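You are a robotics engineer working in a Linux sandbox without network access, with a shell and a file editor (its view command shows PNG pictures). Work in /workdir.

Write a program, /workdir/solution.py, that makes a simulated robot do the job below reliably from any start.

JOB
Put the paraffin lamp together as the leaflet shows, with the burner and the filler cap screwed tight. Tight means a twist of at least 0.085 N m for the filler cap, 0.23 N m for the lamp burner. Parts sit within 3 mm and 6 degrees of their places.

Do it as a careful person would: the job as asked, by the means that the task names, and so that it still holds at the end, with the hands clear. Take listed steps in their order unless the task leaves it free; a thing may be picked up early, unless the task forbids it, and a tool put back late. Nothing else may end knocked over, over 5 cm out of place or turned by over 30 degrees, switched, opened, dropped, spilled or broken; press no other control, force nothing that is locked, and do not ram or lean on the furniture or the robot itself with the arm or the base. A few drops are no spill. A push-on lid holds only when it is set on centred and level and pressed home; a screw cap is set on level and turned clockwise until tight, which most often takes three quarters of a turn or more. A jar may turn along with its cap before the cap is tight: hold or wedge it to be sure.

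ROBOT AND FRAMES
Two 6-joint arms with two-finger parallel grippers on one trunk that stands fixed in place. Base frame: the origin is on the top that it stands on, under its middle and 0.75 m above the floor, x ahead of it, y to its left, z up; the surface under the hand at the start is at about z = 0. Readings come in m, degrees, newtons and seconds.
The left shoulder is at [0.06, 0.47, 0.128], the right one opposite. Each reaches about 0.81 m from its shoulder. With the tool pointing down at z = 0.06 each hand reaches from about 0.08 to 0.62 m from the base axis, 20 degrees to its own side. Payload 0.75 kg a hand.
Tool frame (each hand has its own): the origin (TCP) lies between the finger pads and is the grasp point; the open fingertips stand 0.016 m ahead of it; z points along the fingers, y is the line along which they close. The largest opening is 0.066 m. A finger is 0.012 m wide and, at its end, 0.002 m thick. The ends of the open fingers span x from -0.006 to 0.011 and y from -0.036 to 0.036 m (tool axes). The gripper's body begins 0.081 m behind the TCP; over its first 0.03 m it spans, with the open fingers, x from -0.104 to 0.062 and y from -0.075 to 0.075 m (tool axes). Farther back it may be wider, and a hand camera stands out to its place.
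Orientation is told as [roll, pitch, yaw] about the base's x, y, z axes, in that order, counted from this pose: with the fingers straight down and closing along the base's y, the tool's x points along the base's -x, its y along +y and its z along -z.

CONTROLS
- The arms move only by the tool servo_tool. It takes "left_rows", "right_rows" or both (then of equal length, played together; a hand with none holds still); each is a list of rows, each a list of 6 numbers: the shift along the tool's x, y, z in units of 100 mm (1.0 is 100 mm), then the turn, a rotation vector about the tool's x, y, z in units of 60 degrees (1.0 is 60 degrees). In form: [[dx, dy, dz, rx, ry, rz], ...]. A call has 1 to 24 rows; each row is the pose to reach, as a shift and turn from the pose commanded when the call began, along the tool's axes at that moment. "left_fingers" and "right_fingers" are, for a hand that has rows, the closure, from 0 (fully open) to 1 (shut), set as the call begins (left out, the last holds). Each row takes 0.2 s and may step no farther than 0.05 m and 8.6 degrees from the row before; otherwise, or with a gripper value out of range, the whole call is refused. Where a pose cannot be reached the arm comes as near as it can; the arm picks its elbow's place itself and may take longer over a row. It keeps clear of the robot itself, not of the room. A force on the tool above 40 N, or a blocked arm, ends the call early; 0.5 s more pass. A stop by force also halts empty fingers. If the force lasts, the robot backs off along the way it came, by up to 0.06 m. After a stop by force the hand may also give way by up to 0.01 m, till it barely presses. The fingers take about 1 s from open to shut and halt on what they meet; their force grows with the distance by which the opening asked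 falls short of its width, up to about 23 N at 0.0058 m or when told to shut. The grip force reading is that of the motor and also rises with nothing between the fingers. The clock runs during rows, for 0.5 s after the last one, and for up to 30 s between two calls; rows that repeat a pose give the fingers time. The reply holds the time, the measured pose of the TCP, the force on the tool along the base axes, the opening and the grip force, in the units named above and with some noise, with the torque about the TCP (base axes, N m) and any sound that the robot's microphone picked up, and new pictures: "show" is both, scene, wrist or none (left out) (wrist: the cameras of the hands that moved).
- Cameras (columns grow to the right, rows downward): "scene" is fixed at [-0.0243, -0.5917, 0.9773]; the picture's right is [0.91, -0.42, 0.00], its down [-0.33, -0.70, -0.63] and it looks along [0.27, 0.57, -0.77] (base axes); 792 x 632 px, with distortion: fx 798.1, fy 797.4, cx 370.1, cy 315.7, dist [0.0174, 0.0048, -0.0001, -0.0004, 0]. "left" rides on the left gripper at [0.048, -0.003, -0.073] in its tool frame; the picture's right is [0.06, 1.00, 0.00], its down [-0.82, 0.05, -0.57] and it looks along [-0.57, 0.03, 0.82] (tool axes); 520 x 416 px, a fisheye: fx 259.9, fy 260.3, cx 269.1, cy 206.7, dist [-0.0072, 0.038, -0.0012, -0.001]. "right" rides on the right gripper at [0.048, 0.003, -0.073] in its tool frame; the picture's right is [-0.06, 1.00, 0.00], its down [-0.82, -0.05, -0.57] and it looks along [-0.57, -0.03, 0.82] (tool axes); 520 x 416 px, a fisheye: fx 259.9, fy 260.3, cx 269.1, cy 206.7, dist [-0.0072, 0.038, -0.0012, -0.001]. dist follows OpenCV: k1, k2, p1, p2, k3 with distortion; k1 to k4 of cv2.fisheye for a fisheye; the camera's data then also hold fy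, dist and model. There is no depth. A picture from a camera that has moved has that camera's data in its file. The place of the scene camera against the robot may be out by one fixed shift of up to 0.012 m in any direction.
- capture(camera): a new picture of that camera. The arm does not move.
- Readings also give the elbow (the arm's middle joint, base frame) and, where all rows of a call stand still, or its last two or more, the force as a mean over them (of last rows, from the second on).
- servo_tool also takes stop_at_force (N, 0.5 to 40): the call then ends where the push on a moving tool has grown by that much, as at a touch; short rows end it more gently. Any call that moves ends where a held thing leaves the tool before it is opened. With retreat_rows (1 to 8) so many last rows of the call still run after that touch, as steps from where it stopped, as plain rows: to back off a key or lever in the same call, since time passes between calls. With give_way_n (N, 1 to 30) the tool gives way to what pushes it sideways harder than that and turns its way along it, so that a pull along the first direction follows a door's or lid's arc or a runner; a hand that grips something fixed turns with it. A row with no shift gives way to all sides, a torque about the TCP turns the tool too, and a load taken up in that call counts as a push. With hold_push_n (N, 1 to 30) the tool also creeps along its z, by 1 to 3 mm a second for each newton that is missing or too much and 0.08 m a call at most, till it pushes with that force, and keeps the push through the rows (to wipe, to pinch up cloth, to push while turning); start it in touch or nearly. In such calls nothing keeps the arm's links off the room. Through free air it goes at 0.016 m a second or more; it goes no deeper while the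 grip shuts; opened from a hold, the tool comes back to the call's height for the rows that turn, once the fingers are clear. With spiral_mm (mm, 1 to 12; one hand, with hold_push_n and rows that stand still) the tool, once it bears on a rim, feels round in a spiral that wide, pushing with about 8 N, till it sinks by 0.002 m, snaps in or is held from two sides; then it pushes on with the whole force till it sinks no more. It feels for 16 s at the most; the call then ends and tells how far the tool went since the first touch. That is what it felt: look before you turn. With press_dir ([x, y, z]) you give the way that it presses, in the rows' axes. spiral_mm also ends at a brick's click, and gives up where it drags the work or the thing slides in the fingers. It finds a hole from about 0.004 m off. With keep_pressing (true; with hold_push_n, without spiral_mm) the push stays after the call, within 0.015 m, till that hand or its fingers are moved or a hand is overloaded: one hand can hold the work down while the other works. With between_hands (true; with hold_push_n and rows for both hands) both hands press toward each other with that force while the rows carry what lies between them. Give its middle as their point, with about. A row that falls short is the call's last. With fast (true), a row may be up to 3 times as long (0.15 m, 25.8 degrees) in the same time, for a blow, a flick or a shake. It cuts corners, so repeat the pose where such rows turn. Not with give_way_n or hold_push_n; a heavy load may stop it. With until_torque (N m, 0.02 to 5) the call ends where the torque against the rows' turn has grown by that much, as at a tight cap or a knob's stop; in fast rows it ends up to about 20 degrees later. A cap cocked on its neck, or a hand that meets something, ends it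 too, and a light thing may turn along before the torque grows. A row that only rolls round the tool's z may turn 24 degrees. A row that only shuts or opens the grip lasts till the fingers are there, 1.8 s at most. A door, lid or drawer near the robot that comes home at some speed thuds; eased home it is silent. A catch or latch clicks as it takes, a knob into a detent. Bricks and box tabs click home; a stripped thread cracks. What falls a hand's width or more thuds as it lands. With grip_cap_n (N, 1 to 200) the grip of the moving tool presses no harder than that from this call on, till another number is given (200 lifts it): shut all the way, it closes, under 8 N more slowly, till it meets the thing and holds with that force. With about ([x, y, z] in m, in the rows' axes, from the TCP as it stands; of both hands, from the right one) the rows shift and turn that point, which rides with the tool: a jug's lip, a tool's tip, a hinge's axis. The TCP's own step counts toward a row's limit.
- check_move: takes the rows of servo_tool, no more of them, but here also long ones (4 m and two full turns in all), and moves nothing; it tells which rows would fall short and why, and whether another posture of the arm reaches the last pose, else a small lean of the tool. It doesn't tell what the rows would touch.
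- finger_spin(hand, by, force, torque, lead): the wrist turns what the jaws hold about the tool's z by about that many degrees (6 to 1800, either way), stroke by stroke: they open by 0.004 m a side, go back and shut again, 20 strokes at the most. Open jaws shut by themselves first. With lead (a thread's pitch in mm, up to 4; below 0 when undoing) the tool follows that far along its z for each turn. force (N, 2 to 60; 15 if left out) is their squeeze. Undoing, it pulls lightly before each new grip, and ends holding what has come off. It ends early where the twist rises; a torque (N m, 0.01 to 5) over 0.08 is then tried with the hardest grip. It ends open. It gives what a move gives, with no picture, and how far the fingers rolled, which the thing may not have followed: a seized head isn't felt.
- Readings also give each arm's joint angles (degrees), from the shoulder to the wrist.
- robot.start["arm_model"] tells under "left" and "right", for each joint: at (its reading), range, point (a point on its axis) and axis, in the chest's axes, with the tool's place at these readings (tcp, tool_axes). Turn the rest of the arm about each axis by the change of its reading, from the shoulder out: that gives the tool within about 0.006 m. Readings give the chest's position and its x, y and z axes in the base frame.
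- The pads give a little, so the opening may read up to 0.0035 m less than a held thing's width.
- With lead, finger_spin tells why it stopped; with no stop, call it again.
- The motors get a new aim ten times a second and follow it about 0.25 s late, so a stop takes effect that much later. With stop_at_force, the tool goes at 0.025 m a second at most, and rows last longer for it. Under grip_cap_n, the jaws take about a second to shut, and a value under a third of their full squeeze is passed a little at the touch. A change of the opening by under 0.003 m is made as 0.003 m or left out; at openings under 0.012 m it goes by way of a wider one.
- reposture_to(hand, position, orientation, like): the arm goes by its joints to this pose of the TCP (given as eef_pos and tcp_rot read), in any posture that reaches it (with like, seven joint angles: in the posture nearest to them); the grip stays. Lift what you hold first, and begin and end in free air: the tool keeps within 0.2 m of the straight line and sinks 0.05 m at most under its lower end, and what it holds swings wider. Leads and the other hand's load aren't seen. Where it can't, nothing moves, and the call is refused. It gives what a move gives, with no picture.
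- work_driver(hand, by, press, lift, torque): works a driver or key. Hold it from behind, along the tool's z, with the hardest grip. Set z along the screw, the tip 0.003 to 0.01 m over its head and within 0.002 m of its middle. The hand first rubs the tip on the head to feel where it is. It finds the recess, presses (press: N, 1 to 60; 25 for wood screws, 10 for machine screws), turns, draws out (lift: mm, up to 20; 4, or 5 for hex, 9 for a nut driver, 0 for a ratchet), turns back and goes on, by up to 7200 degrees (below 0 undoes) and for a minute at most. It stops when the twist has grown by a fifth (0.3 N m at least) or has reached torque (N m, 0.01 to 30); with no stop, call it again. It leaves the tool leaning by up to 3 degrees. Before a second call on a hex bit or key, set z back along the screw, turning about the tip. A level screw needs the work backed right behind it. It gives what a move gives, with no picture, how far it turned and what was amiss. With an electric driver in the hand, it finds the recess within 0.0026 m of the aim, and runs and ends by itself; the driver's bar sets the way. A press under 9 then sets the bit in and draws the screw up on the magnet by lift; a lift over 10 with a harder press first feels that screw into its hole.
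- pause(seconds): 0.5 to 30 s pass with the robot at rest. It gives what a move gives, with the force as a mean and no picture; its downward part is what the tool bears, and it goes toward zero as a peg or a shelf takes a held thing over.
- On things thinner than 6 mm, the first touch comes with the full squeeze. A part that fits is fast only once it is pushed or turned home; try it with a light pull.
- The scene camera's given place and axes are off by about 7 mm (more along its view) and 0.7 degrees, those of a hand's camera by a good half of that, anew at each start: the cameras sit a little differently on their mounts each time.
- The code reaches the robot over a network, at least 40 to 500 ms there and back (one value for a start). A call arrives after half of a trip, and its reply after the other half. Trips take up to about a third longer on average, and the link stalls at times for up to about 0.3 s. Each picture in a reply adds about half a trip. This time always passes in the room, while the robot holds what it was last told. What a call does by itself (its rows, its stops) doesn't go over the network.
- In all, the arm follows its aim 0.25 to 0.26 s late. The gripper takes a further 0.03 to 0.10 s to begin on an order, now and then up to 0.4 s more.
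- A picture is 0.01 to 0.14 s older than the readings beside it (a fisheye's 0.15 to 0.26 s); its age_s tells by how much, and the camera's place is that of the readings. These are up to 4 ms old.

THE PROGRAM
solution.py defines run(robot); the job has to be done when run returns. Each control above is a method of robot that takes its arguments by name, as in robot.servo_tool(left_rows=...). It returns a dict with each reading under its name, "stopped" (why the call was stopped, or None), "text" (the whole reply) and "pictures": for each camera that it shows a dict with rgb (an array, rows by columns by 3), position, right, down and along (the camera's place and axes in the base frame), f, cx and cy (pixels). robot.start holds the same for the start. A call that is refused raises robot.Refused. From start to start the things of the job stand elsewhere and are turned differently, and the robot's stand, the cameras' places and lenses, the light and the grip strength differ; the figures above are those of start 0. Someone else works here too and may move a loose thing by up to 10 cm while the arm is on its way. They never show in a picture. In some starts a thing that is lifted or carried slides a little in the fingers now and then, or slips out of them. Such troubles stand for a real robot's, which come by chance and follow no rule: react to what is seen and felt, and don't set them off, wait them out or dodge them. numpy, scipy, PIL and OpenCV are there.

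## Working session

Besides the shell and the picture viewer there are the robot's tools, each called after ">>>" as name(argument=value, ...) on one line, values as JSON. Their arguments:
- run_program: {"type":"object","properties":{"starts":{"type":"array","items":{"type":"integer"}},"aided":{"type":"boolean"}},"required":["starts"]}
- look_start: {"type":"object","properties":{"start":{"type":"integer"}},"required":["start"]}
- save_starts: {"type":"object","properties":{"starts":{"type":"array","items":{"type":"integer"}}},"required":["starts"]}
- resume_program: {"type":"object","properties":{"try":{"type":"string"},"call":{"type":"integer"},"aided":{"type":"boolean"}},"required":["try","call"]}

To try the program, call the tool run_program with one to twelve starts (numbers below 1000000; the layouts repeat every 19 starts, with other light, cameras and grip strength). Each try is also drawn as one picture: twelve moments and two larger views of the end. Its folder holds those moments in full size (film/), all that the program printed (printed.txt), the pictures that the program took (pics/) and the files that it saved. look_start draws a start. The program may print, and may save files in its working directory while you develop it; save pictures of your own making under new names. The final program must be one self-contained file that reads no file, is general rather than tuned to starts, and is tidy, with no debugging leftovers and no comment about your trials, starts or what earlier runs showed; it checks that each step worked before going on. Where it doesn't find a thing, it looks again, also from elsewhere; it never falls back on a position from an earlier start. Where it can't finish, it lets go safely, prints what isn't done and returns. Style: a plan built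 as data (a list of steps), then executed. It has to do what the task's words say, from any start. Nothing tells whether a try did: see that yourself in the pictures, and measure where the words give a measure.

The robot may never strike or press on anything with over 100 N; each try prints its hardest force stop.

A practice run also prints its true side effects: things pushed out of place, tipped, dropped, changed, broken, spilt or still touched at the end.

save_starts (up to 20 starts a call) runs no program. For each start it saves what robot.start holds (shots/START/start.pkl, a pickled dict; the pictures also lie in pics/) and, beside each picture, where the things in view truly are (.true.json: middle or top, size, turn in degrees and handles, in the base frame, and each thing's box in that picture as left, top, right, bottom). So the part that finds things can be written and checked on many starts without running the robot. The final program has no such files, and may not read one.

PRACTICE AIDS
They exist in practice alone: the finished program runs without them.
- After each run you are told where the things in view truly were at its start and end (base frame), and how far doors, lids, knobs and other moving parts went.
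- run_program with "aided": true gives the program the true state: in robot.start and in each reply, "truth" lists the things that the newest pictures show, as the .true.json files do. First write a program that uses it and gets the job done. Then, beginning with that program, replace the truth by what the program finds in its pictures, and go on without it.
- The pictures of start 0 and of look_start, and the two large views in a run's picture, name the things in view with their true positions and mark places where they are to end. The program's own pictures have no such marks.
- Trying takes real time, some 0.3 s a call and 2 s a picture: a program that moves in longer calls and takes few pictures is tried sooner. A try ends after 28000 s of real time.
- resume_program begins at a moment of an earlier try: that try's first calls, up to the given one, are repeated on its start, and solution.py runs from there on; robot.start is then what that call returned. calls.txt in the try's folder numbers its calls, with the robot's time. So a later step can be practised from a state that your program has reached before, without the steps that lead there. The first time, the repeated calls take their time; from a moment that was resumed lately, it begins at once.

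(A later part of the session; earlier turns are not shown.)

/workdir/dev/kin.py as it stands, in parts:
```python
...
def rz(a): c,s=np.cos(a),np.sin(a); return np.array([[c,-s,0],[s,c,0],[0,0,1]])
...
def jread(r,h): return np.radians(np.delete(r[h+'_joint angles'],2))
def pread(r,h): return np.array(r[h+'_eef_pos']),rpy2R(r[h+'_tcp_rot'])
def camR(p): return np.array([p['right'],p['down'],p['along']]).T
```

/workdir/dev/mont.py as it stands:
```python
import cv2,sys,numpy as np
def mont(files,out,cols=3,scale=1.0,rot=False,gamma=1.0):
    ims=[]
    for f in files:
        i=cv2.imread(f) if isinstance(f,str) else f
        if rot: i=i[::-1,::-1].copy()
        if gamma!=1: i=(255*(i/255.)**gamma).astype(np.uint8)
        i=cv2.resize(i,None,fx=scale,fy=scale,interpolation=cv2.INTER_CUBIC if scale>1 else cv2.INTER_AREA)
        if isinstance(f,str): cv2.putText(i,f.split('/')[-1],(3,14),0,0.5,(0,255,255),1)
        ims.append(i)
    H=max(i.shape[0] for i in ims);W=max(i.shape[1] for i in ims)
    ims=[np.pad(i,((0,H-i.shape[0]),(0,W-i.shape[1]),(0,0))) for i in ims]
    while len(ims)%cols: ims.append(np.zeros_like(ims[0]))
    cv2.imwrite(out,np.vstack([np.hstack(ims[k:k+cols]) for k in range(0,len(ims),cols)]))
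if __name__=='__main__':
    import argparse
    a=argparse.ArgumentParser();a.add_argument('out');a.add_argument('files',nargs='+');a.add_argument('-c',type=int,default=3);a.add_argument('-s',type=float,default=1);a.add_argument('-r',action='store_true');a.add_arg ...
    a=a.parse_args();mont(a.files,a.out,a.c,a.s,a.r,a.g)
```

View /workdir/tmp/a.png

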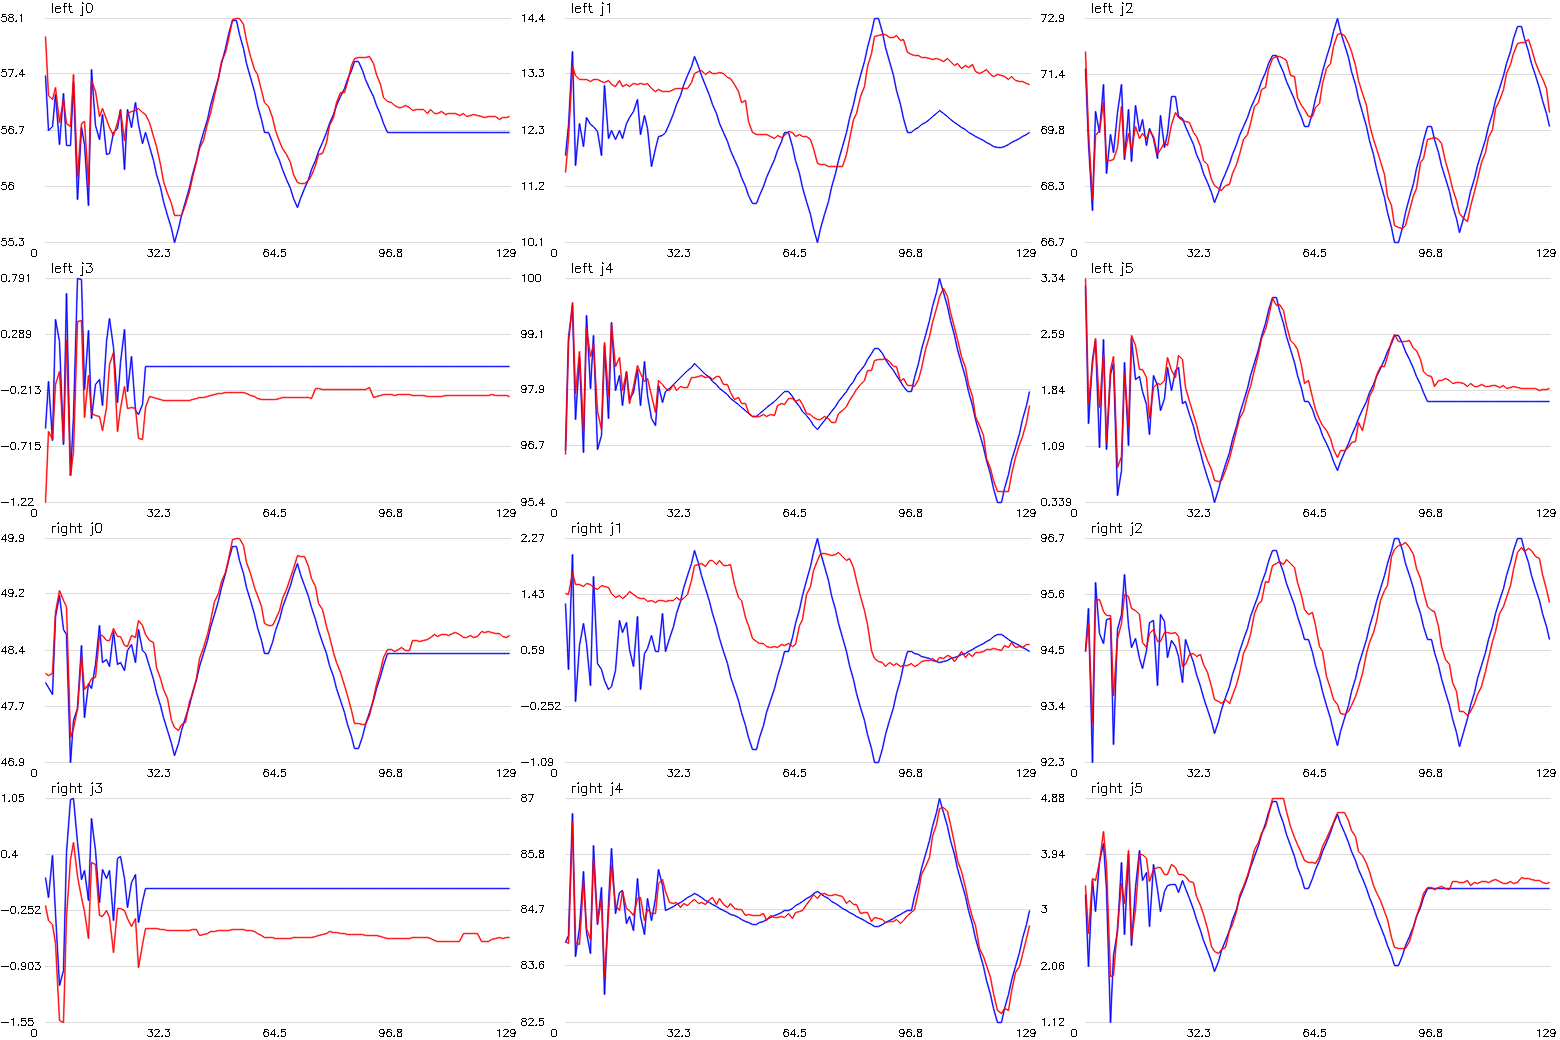

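```bash
cd /workdir; cat > dev/vis0.py <<'E'
from kin import *
class Cam:
    def __init__(s,pic):
        s.rgb=pic['rgb'];s.p=np.array(pic['position'],float);u,_,v=np.linalg.svd(camR(pic));s.R=u@v
        s.f=np.array([pic['f'],pic['fy']]);s.c=np.array([pic['cx'],pic['cy']]);s.k=np.array(pic['dist']);s.fish=pic['model']=='fisheye'
    def proj(s,X,p=None,R=None):
        Y=(X-(s.p if p is None else p))@(s.R if R is None else R)
        k=s.k
        if s.fish:
            r=np.hypot(Y[...,0],Y[...,1])+1e-12;t=np.arctan2(r,Y[...,2]);t=np.minimum(t,1.6);t2=t*t
            g=t*(1+t2*(k[0]+t2*(k[1]+t2*(k[2]+t2*k[3]))))/r
            return Y[...,:2]*g[...,None]*s.f+s.c
        z=np.maximum(Y[...,2],1e-3);x=Y[...,0]/z;y=Y[...,1]/z;r2=np.minimum(x*x+y*y,4);g=1+r2*(k[0]+r2*(k[1]+r2*k[4]))
        return np.stack([x*g+2*k[2]*x*y+k[3]*(r2+2*x*x),y*g+k[2]*(r2+2*y*y)+2*k[3]*x*y],-1)*s.f+s.c
    def ray(s,uv):
        d=(np.asarray(uv,float)-s.c)/s.f;k=s.k;r=np.linalg.norm(d,axis=-1)+1e-12
        t=r.copy()
        if s.fish:
            for _ in range(12):
                t2=t*t;t=t-(t*(1+t2*(k[0]+t2*(k[1]+t2*(k[2]+t2*k[3]))))-r)/(1+t2*(3*k[0]+t2*(5*k[1]+t2*(7*k[2]+9*t2*k[3]))))
        else:
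            for _ in range(8): t=r/(1+t*t*(k[0]+t*t*k[1]))
            t=np.arctan(t)
        return np.concatenate([d*(np.sin(t)/r)[...,None],np.cos(t)[...,None]],-1)@s.R.T
def draw(im,uv,col=(255,0,0),sc=1,r=1):
    for a in np.reshape(uv,(-1,2)):
        if np.isfinite(a).all() and abs(a).max()<3000: cv2.circle(im,(int(((a[0]+.5)*sc-.5)*16),int(((a[1]+.5)*sc-.5)*16)),int(r*16),col,-1,cv2.LINE_AA,4)
def circle(c,r,n=60,R=np.eye(3)):
    a=np.linspace(0,2*np.pi,n,endpoint=False);return np.array(c)+r*np.c_[np.cos(a),np.sin(a),0*a]@R.T
def boardpts(cx,cy,n=150):
    C=np.array([[-.15,-.37],[.15,-.37],[.15,.37],[-.15,.37],[-.15,-.37]])+[cx,cy]
    return np.vstack([np.c_[np.linspace(a,b,int(np.linalg.norm(b-a)*n)),np.full(int(np.linalg.norm(b-a)*n),.012)] for a,b in zip(C,C[1:])])
E
cat > dev/t3.py <<'E'
from vis0 import *
from mont import mont
l=[r for r in pickle.load(open('runs/004_start0/log.pkl','rb')) if r['pictures']]
print(len(l))
P=[]
for i in [0,3,8,22,27,31,44,45,46]:
    if i>=len(l): continue
    r=l[i];h=r['cmd'][0];c=Cam(r['pictures'][h]);im=c.rgb[...,::-1].copy()
    draw(im,c.proj(boardpts(.32,.09)),(0,0,255));draw(im,c.proj(circle([.29,.09,.177],.01,20)),(0,0,255))
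    P.append(im)
mont(P,'tmp/a.png',3)
E
python3 dev/t3.py
```

```text
47
```

View /workdir/tmp/a.png

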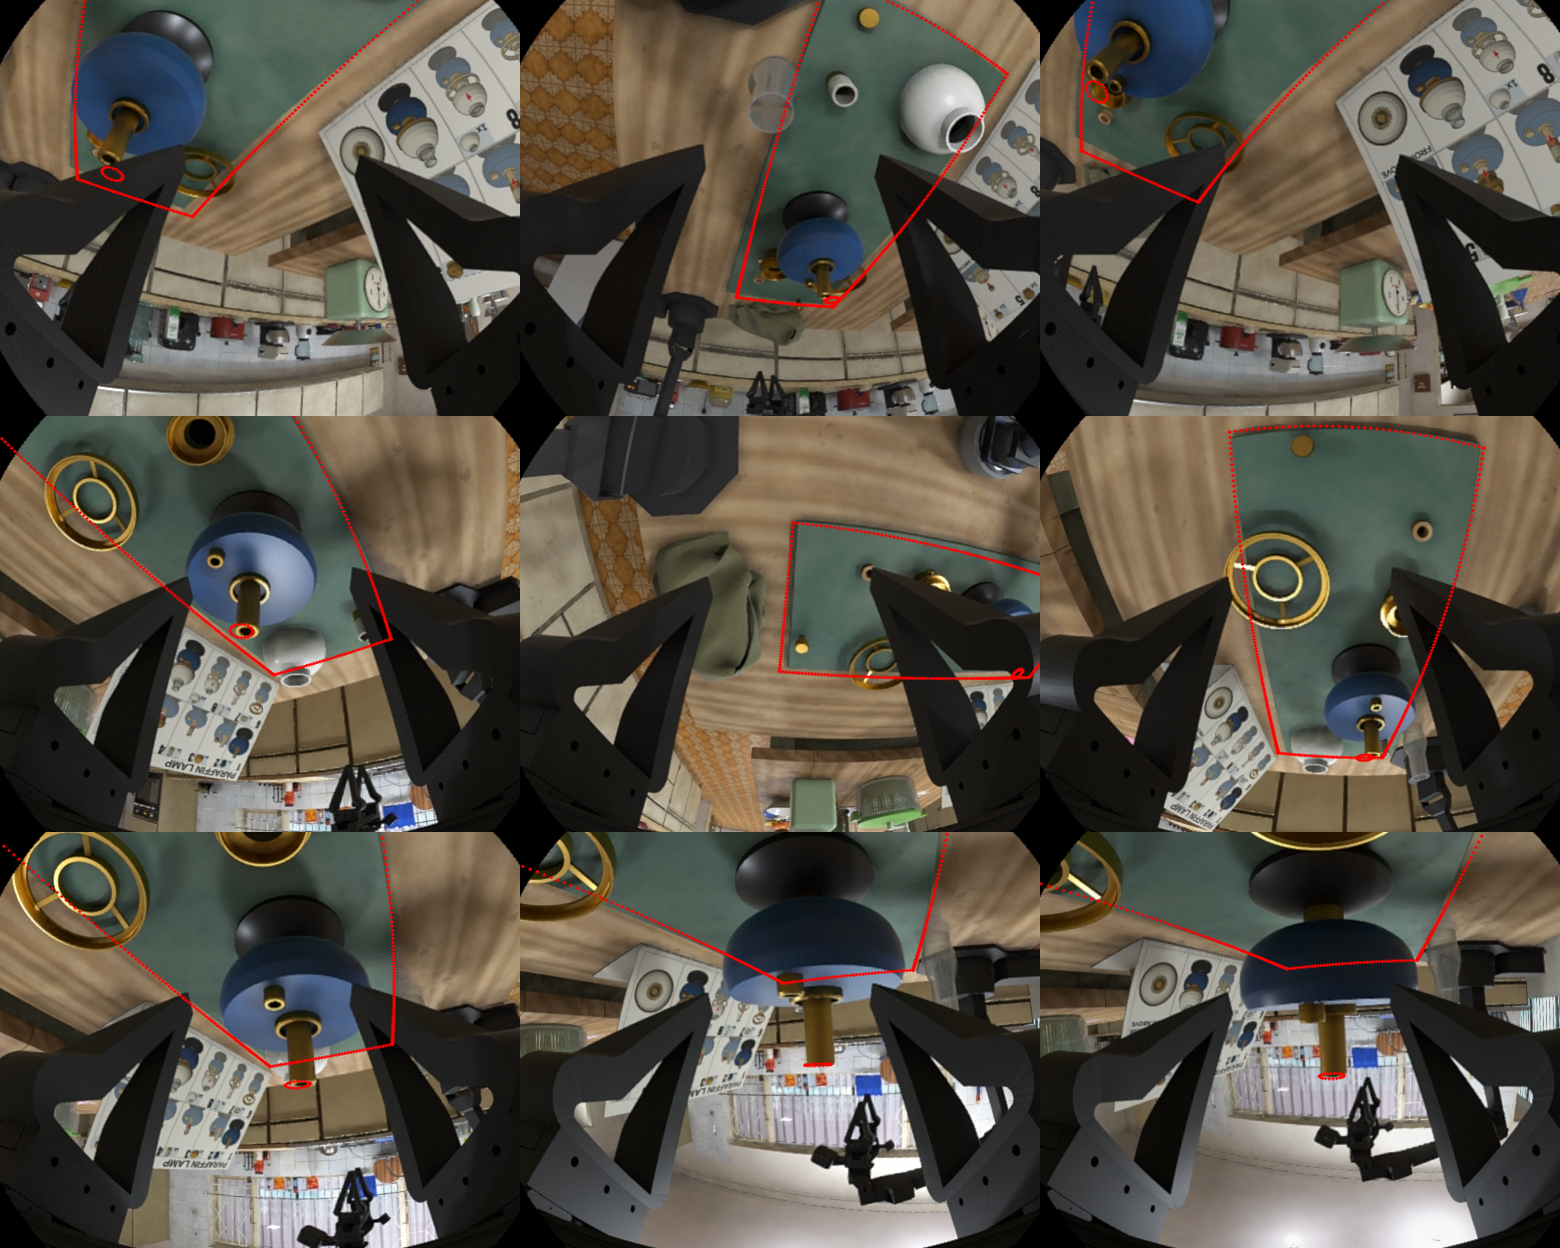

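```bash
cd /workdir; cat > dev/t4.py <<'E'
from vis0 import *
from mont import mont
l=[r for r in pickle.load(open('runs/004_start0/log.pkl','rb')) if r['pictures']]
P=[]
for i,(x,y) in [(44,(195,55)),(45,(195,0)),(46,(195,0))]:
    r=l[i];h=r['cmd'][0];c=Cam(r['pictures'][h]);im=c.rgb[...,::-1].copy()
    P.append(im[y:y+260,x:x+200])
l2=pickle.load(open('runs/003_start0/log.pkl','rb'))
mont(P,'tmp/a.png',3,3,gamma=.6,rot=True)
P=[l2[8]['pictures']['left']['rgb'][50:200,170:320,::-1],l2[18]['pictures']['right']['rgb'][60:210,200:350,::-1],l2[16]['pictures']['right']['rgb'][110:260,220:370,::-1]]
mont(P,'tmp/b.png',3,4,gamma=.6)
E
python3 dev/t4.py
```

```text
(no output)
```

View /workdir/tmp/a.png

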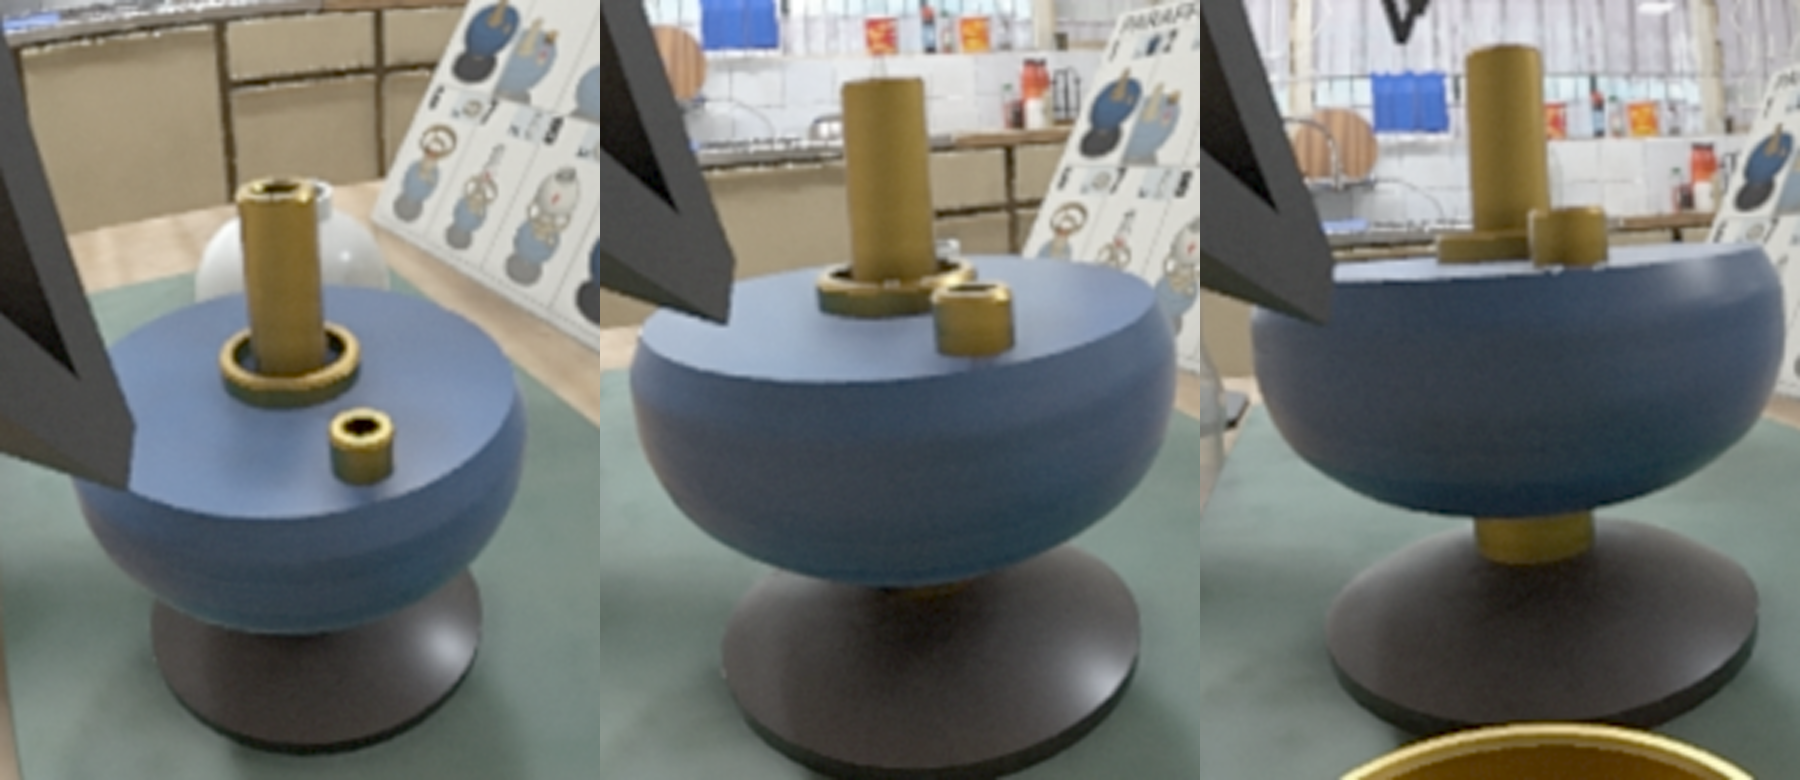

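View /workdir/tmp/b.png

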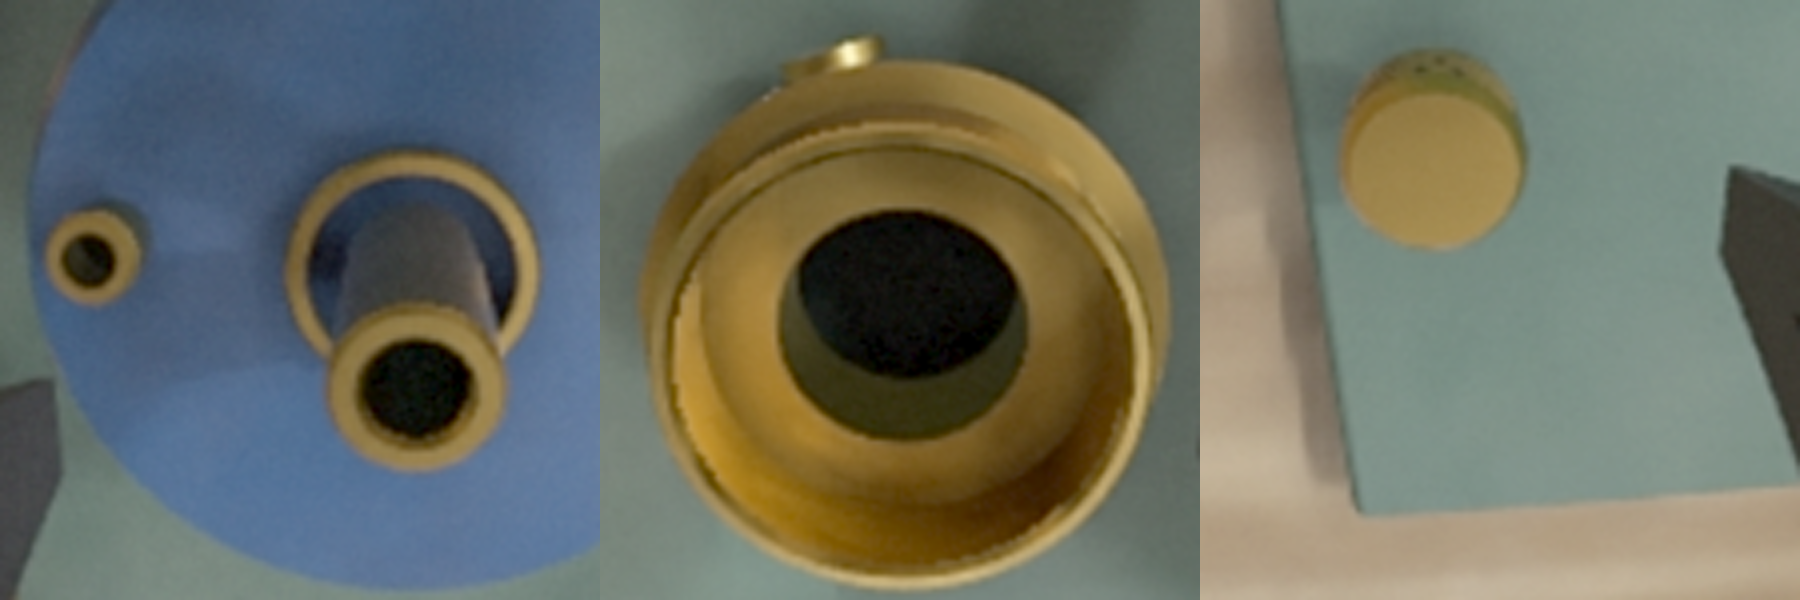

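```bash
cd /workdir; cat > dev/edge.py <<'E'
from vis0 import *
from scipy import ndimage as ndi
def unit(v): return v/(np.linalg.norm(v,axis=-1,keepdims=True)+1e-12)
def rotv(v): return Rot.from_rotvec(v).as_matrix()
def feats(rgb,s=.7):
    L=np.log(cv2.GaussianBlur(rgb.astype(np.float32),(0,0),s)+14)
    return np.dstack([L.mean(2),L[...,1]-L[...,0],L[...,2]-L[...,1]])
def sample(F,uv):
    sh=uv.shape[:-1];m=uv.reshape(-1,uv.shape[-2],2).astype(np.float32)
    return cv2.remap(F,m,None,cv2.INTER_LINEAR,borderMode=cv2.BORDER_REPLICATE).reshape(sh+F.shape[2:])
class Lathe:
    """profile: closed-ish polyline (r,z) running with the material on its left (anticlockwise in r,z)"""
    def __init__(s,prof,crease=35,marks=()):
        s.P=P=np.array(prof,float);s.D=np.diff(P,axis=0);s.N=unit(s.D[:,::-1]*[1,-1])
        ang=np.degrees(np.arccos(np.clip((s.N[1:]*s.N[:-1]).sum(1),-1,1)))
        s.sharp=np.r_[False,ang>crease,False]
        for m in marks: s.sharp[m]=True
    def hit(s,o,d):
        """nearest t>0 where o+t d meets the surface (inf if none). o (3,), d (N,3)"""
        r0,z0=s.P[:-1].T;dr,dz=s.D.T;flat=np.abs(dz)<1e-5;dzs=np.where(flat,1e-5,dz)
        k=dr/dzs;e=r0+k*(o[2]-z0);f=k*d[:,2:]
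        a=(d[:,:1]**2+d[:,1:2]**2)-f*f;b=o[0]*d[:,:1]+o[1]*d[:,1:2]-e*f;c=o[0]**2+o[1]**2-e*e
        disc=b*b-a*c;sq=np.sqrt(np.maximum(disc,0));a=np.where(np.abs(a)<1e-18,1e-18,a)
        best=np.full(len(d),np.inf)
        for t in ((-b-sq)/a,(-b+sq)/a):
            u=(o[2]+t*d[:,2:]-z0)/dzs
            best=np.minimum(best,np.where((disc>=0)&(u>=0)&(u<=1)&(t>0),t,np.inf).min(1))
        return best
    def contour(s,o,step):
        """visible edge points seen from o (part frame). returns X,T,idx(float vertex index),outer normal hint"""
        rho=max(np.hypot(o[0],o[1]),1e-9);az=np.arctan2(o[1],o[0]);I=[];A=[];K=[]
        for i in range(1,len(s.P)-1):
            r,z=s.P[i]
            if r<1e-4: continue
            n=int(np.clip(2*np.pi*r/step,16,240));a=(np.arange(n)+.5)*2*np.pi/n
            f=[s.N[j,0]*(rho*np.cos(a)-r)+s.N[j,1]*(o[2]-z)>0 for j in (i-1,i)]
            a=a[(f[0]!=f[1])|(s.sharp[i]&f[0])];A.append(a);I.append(np.full(len(a),float(i)));K.append(np.zeros(len(a),bool))
        for j,(nr,nz) in enumerate(s.N):
            if abs(nr)<.02: continue
            c=(s.P[j,0]-nz*(o[2]-s.P[j,1])/nr)/rho
            if abs(c)>=1 or nr<0: continue
            n=int(max(1,np.hypot(*s.D[j])*np.hypot(rho,0)/np.hypot(rho,o[2]-s.P[j,1])/step));u=j+(np.arange(n)+.5)/n
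            for sg in (1,-1): A.append(np.full(n,sg*np.arccos(c)));I.append(u);K.append(np.ones(n,bool))
        I=np.concatenate(I);A=np.concatenate(A)+az;K=np.concatenate(K);ii=np.arange(len(s.P))
        r=np.interp(I,ii,s.P[:,0]);z=np.interp(I,ii,s.P[:,1]);c,sn=np.cos(A),np.sin(A)
        X=np.c_[r*c,r*sn,z];D=unit(s.D[np.minimum(I.astype(int),len(s.D)-1)])
        T=np.where(K[:,None],np.c_[D[:,0]*c,D[:,0]*sn,D[:,1]],np.c_[-sn,c,0*c])
        d=X-o;L=np.linalg.norm(d,axis=1);v=s.hit(o,d/L[:,None])>L-.0012
        return X[v],T[v],I[v]
def img_normals(cam,X,T):
    uv=cam.proj(X);t=unit(cam.proj(X+T*1e-5)-uv);n=np.c_[t[:,1],-t[:,0]]
    g=np.stack([((cam.proj(X+e*1e-5)-uv)*n).sum(1)/1e-5 for e in np.eye(3)],1)
    return uv,n,g
def profiles(F,uv,n,K,ds=.5):
    off=np.arange(-K-1,K+1.01,ds);S=sample(F,uv[:,None]+n[:,None]*off[None,:,None]);m=int(round(1/ds))
    return off[m:-m],(S[:,2*m:]-S[:,:-2*m])/2
def peaks(off,E,sig,floor):
    """best local max of E near 0; returns offset, strength"""
    a,b,c=E[:,:-2],E[:,1:-1],E[:,2:];pk=(b>=a)&(b>c)&(b>floor)
    w=np.where(pk,np.sqrt(np.maximum(b,0))*np.exp(-.5*(off[1:-1]/sig)**2),0);j=w.argmax(1);i=np.arange(len(E))
    a,b,c=a[i,j],b[i,j],c[i,j]
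    return off[1:-1][j]+(off[1]-off[0])*.5*(a-c)/np.minimum(a-2*b+c,-1e-9),np.where(w[i,j]>0,b,0)
def board_contour(cam,c,yaw=0,step=.006):
    R=rz(yaw);o=R.T@(cam.p-[c[0],c[1],0]);C=np.array([[-.15,-.37],[.15,-.37],[.15,.37],[-.15,.37],[-.15,-.37]]);X=[];T=[]
    for a,b in zip(C,C[1:]):
        t=unit(b-a);n=int(np.linalg.norm(b-a)/step);P=np.linspace(a,b,n+2)[1:-1];out=(o[:2]-a)@[t[1],-t[0]]>0
        X.append(np.c_[P,np.full(n,0 if out else .012)]);T.append(np.tile([t[0],t[1],0],(n,1)))
    return np.vstack(X)@R.T+[c[0],c[1],0],np.vstack(T)@R.T
E
cat > dev/t5.py <<'E'
from vis0 import *
l=[r for r in pickle.load(open('runs/004_start0/log.pkl','rb')) if r['pictures']]
for h in ['left','right']:
    S=np.array([r['pictures'][h]['rgb'].mean(2) for r in l if h in r['pictures']])
    sd=np.percentile(S,90,axis=0);m=(sd<(45 if h=='left' else 75)).astype(np.uint8)
    m=cv2.dilate(cv2.morphologyEx(m,cv2.MORPH_CLOSE,np.ones((5,5))),np.ones((7,7)))
    cv2.imwrite(f'tmp/mask_{h}.png',m*255);cv2.imwrite(f'tmp/p90_{h}.png',np.uint8(sd*1.3))
E
python3 dev/t5.py; python3 dev/mont.py tmp/a.png tmp/mask_left.png tmp/mask_right.png tmp/p90_left.png tmp/p90_right.png -c 4 -s 0.7
```

```text
(no output)
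```

View /workdir/tmp/a.png

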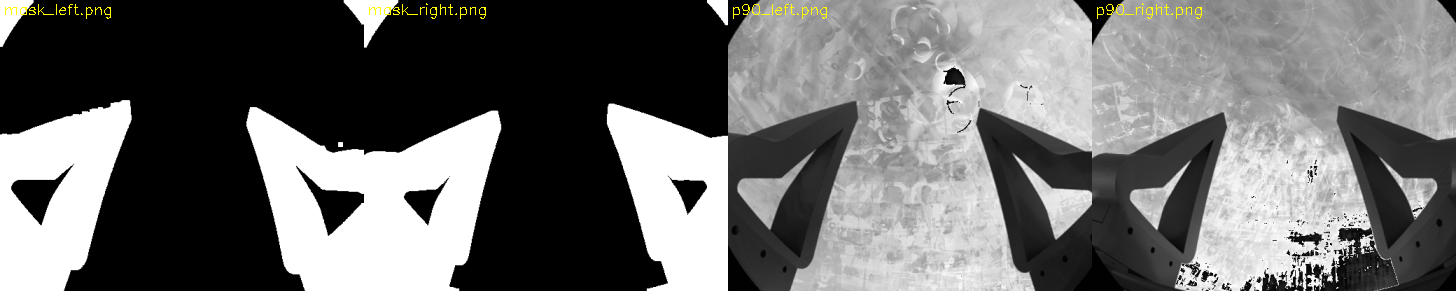

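```bash
cd /workdir; cat > dev/t6.py <<'E'
from edge import *
from mont import mont
np.set_printoptions(precision=2,suppress=True,linewidth=200)
l=[r for r in pickle.load(open('runs/004_start0/log.pkl','rb')) if r['pictures']]
M={h:cv2.imread(f'tmp/mask_{h}.png',0)>0 for h in ['left','right']}
prof=np.array([(0,0),(60,0),(60,4),(40,16),(16,28),(16,42),(35,46),(52,54),(64,66),(70,78),(71,88),(70,98),(66,109),(20,109.1),(20,115),(16,115.1),(16,109),(10.5,109.1),(10.5,165),(6.5,165.1),(6.5,120),(0,120.1)])/1e3
neck=np.array([(9,109),(9,121),(5,121.1),(5,105),(0,105.1)])/1e3
neck=np.vstack([[0,.1089],neck])
FP=np.array([.29,.09,.012]);NP=FP+[0,-.05,0]
V=[]
for r in l:
    h=r['cmd'][0];c=Cam(r['pictures'][h]);c.h=h;c.p0=c.p.copy();c.R0=c.R.copy();c.F=feats(c.rgb);c.q=jread(r,h);c.r=r;V.append(c)
def free(c,uv):
    u=np.round(uv).astype(int);ok=(u[:,0]>3)&(u[:,0]<516)&(u[:,1]>3)&(u[:,1]<412);u=np.clip(u,0,[519,415])
    return ok&~M[c.h][u[:,1],u[:,0]]
def measure(c,K,sig):
    font=Lathe(prof);out=[]
    X,T=board_contour(c,(.32,.09));uv,n,g=img_normals(c,X,T);d=unit(X-c.p)
    v=free(c,uv)&~np.isfinite(font.hit(c.p-FP,d));X,uv,n,g=X[v],uv[v],n[v],g[v]
    if len(X):
        off,D=profiles(c.F,uv,n,K);sg=np.sign(((c.proj(X+unit([.32,.09,.012]-X)*.003)-uv)*n).sum(1))
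        out.append(('b',X,uv,n,g,off,np.maximum(D[...,1]*sg[:,None],0)*1.5,None))
    for nm,m,P in (('f',font,FP),('n',Lathe(neck),NP)):
        X,T,I=m.contour(c.p-P,np.linalg.norm(c.p-P-[0,0,.1])/260*2.5);X=X+P;uv,n,g=img_normals(c,X,T);v=free(c,uv)
        if nm=='n': v&=font.hit(c.p-FP,unit(X-c.p))>np.linalg.norm(X-c.p,axis=1)-.002
        X,uv,n,g,I=X[v],uv[v],n[v],g[v],I[v]
        if len(X):
            off,D=profiles(c.F,uv,n,K);out.append((nm,X,uv,n,g,off,np.linalg.norm(D*[.6,1,1],axis=2),I))
    return out
def Jcam(c,X,g): return np.c_[-g,-np.cross(X-c.p,g)]
# coarse
G=np.radians(np.stack(np.meshgrid(*[np.arange(-5,5.1,.7)]*3),-1).reshape(-1,3))
for c in V:
    o=measure(c,30,0);sc=0
    tcp=pread(c.r,c.h)[0]
    for nm,X,uv,n,g,off,E,I in o:
        E=ndi.gaussian_filter1d(ndi.maximum_filter1d(np.minimum(E,.12),5,axis=1),3,axis=1);d=G@(-np.cross(X-tcp,g)).T
        sc=sc+E[np.arange(len(X)),np.clip(np.round((d-off[0])*2).astype(int),0,len(off)-1)].sum(1)*(1 if nm=='b' else .3)
    w=G[np.argmax(sc)];c.R=rotv(w)@c.R;c.p=tcp+rotv(w)@(c.p-tcp)
nf,nn=len(prof),len(neck);NS=2*nf+2*nn+2
for it,sig in enumerate([5,4,3,3,2,2,2,1.5,1.5,1.5,1.2,1.2,1,1,1]):
    N=6*len(V)+NS;H=np.zeros((N,N));b=np.zeros(N);res=[]
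    for k,c in enumerate(V):
        for nm,X,uv,n,g,off,E,I in measure(c,10,0):
            e,st=peaks(off,E,sig*1.5,.025);w=np.minimum(st/.08,1)/(1+(e/sig)**2)**2;J=np.zeros((len(X),6+NS));J[:,:6]=Jcam(c,X,g)
            if nm!='b':
                P=FP if nm=='f' else NP;rad=unit((X-P)*[1,1,0]);i0=np.floor(I).astype(int);u=I-i0;base=6+(0 if nm=='f' else 2*nf);ar=np.arange(len(X))
                for ii,ww in ((i0,1-u),(i0+1,u)):
                    J[ar,base+2*ii]+=ww*(g*rad).sum(1);J[ar,base+2*ii+1]+=ww*g[:,2]
                if nm=='n': J[:,-2:]=g[:,:2]
            idx=np.r_[6*k:6*k+6,6*len(V):N];H[np.ix_(idx,idx)]+=J.T@(J*w[:,None]);b[idx]+=J.T@(w*e);res+=list(e[w>.3])
        pr=np.r_[[1/.002**2]*3,[1/.01**2]*3];H[6*k:6*k+6,6*k:6*k+6]+=np.diag(pr)
    H[-NS:,-NS:]+=np.eye(NS)/(.00001 if it<2 else .0003)**2
    d=np.linalg.solve(H,b)
    for k,c in enumerate(V): c.p=c.p+d[6*k:6*k+3];c.R=rotv(d[6*k+3:6*k+6])@c.R
    s=d[-NS:];prof=prof+s[:2*nf].reshape(-1,2);neck=neck+s[2*nf:-2].reshape(-1,2);NP[:2]+=s[-2:]
    print(it,len(res),np.std(res))
print(prof.T*1e3,neck.T*1e3,(NP-FP)*1e3)
P=[]
for k in [0,8,12,22,44,45]:
    c=V[k];im=cv2.resize(c.rgb[...,::-1],None,fx=3,fy=3,interpolation=cv2.INTER_CUBIC)
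    for o in measure(c,3,0): draw(im,o[2],(0,0,255),3,1)
    x,y=np.clip(c.proj(FP+[0,0,.1])*3-300,0,[960,648]).astype(int);P.append(im[y:y+600,x:x+600])
mont(P,'tmp/a.png',3,gamma=.7)
pickle.dump([(c.h,c.q,c.p0,c.R0,c.p,c.R,c.r[c.h+'_eef_pos']) for c in V],open('tmp/poses4.pkl','wb'))
E
time python3 dev/t6.py
```

```text
0 23619 1.6171939988252984
1 23545 1.1809989599190172
2 23284 0.9434427036837167
3 23411 0.7611796513406958
4 22734 0.5826985546849553
5 22699 0.5633287875312084
6 22630 0.549499893883769
7 21902 0.46449146620880616
8 21942 0.4502537261908447
9 22007 0.4448459208565591
10 21422 0.39417417061537885
11 21360 0.3884736287321865
12 20670 0.34915066825896884
13 20661 0.3473767903383173
14 20694 0.34532983535768563
[[  0.    62.41  62.53  40.21  15.87  16.4   33.43  51.68  64.34  68.98  69.76  70.71  66.63  18.72  20.92  16.37  19.14   9.65  10.4    5.37   6.26   0.  ]
 [  0.     3.33   3.7   16.47  29.17  43.13  49.8   57.48  67.44  79.33  89.04  98.9  110.47 111.08 113.76 118.83 111.6  108.11 166.46 167.3  119.94 120.1 ]] [[ -0.05   6.42   8.08   3.38   5.     0.  ]
 [109.14 110.98 121.73 122.62 105.   105.1 ]] [ -0.04 -52.08   0.  ]
real	0m6.461s
user	0m11.628s
sys	0m0.398s
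```

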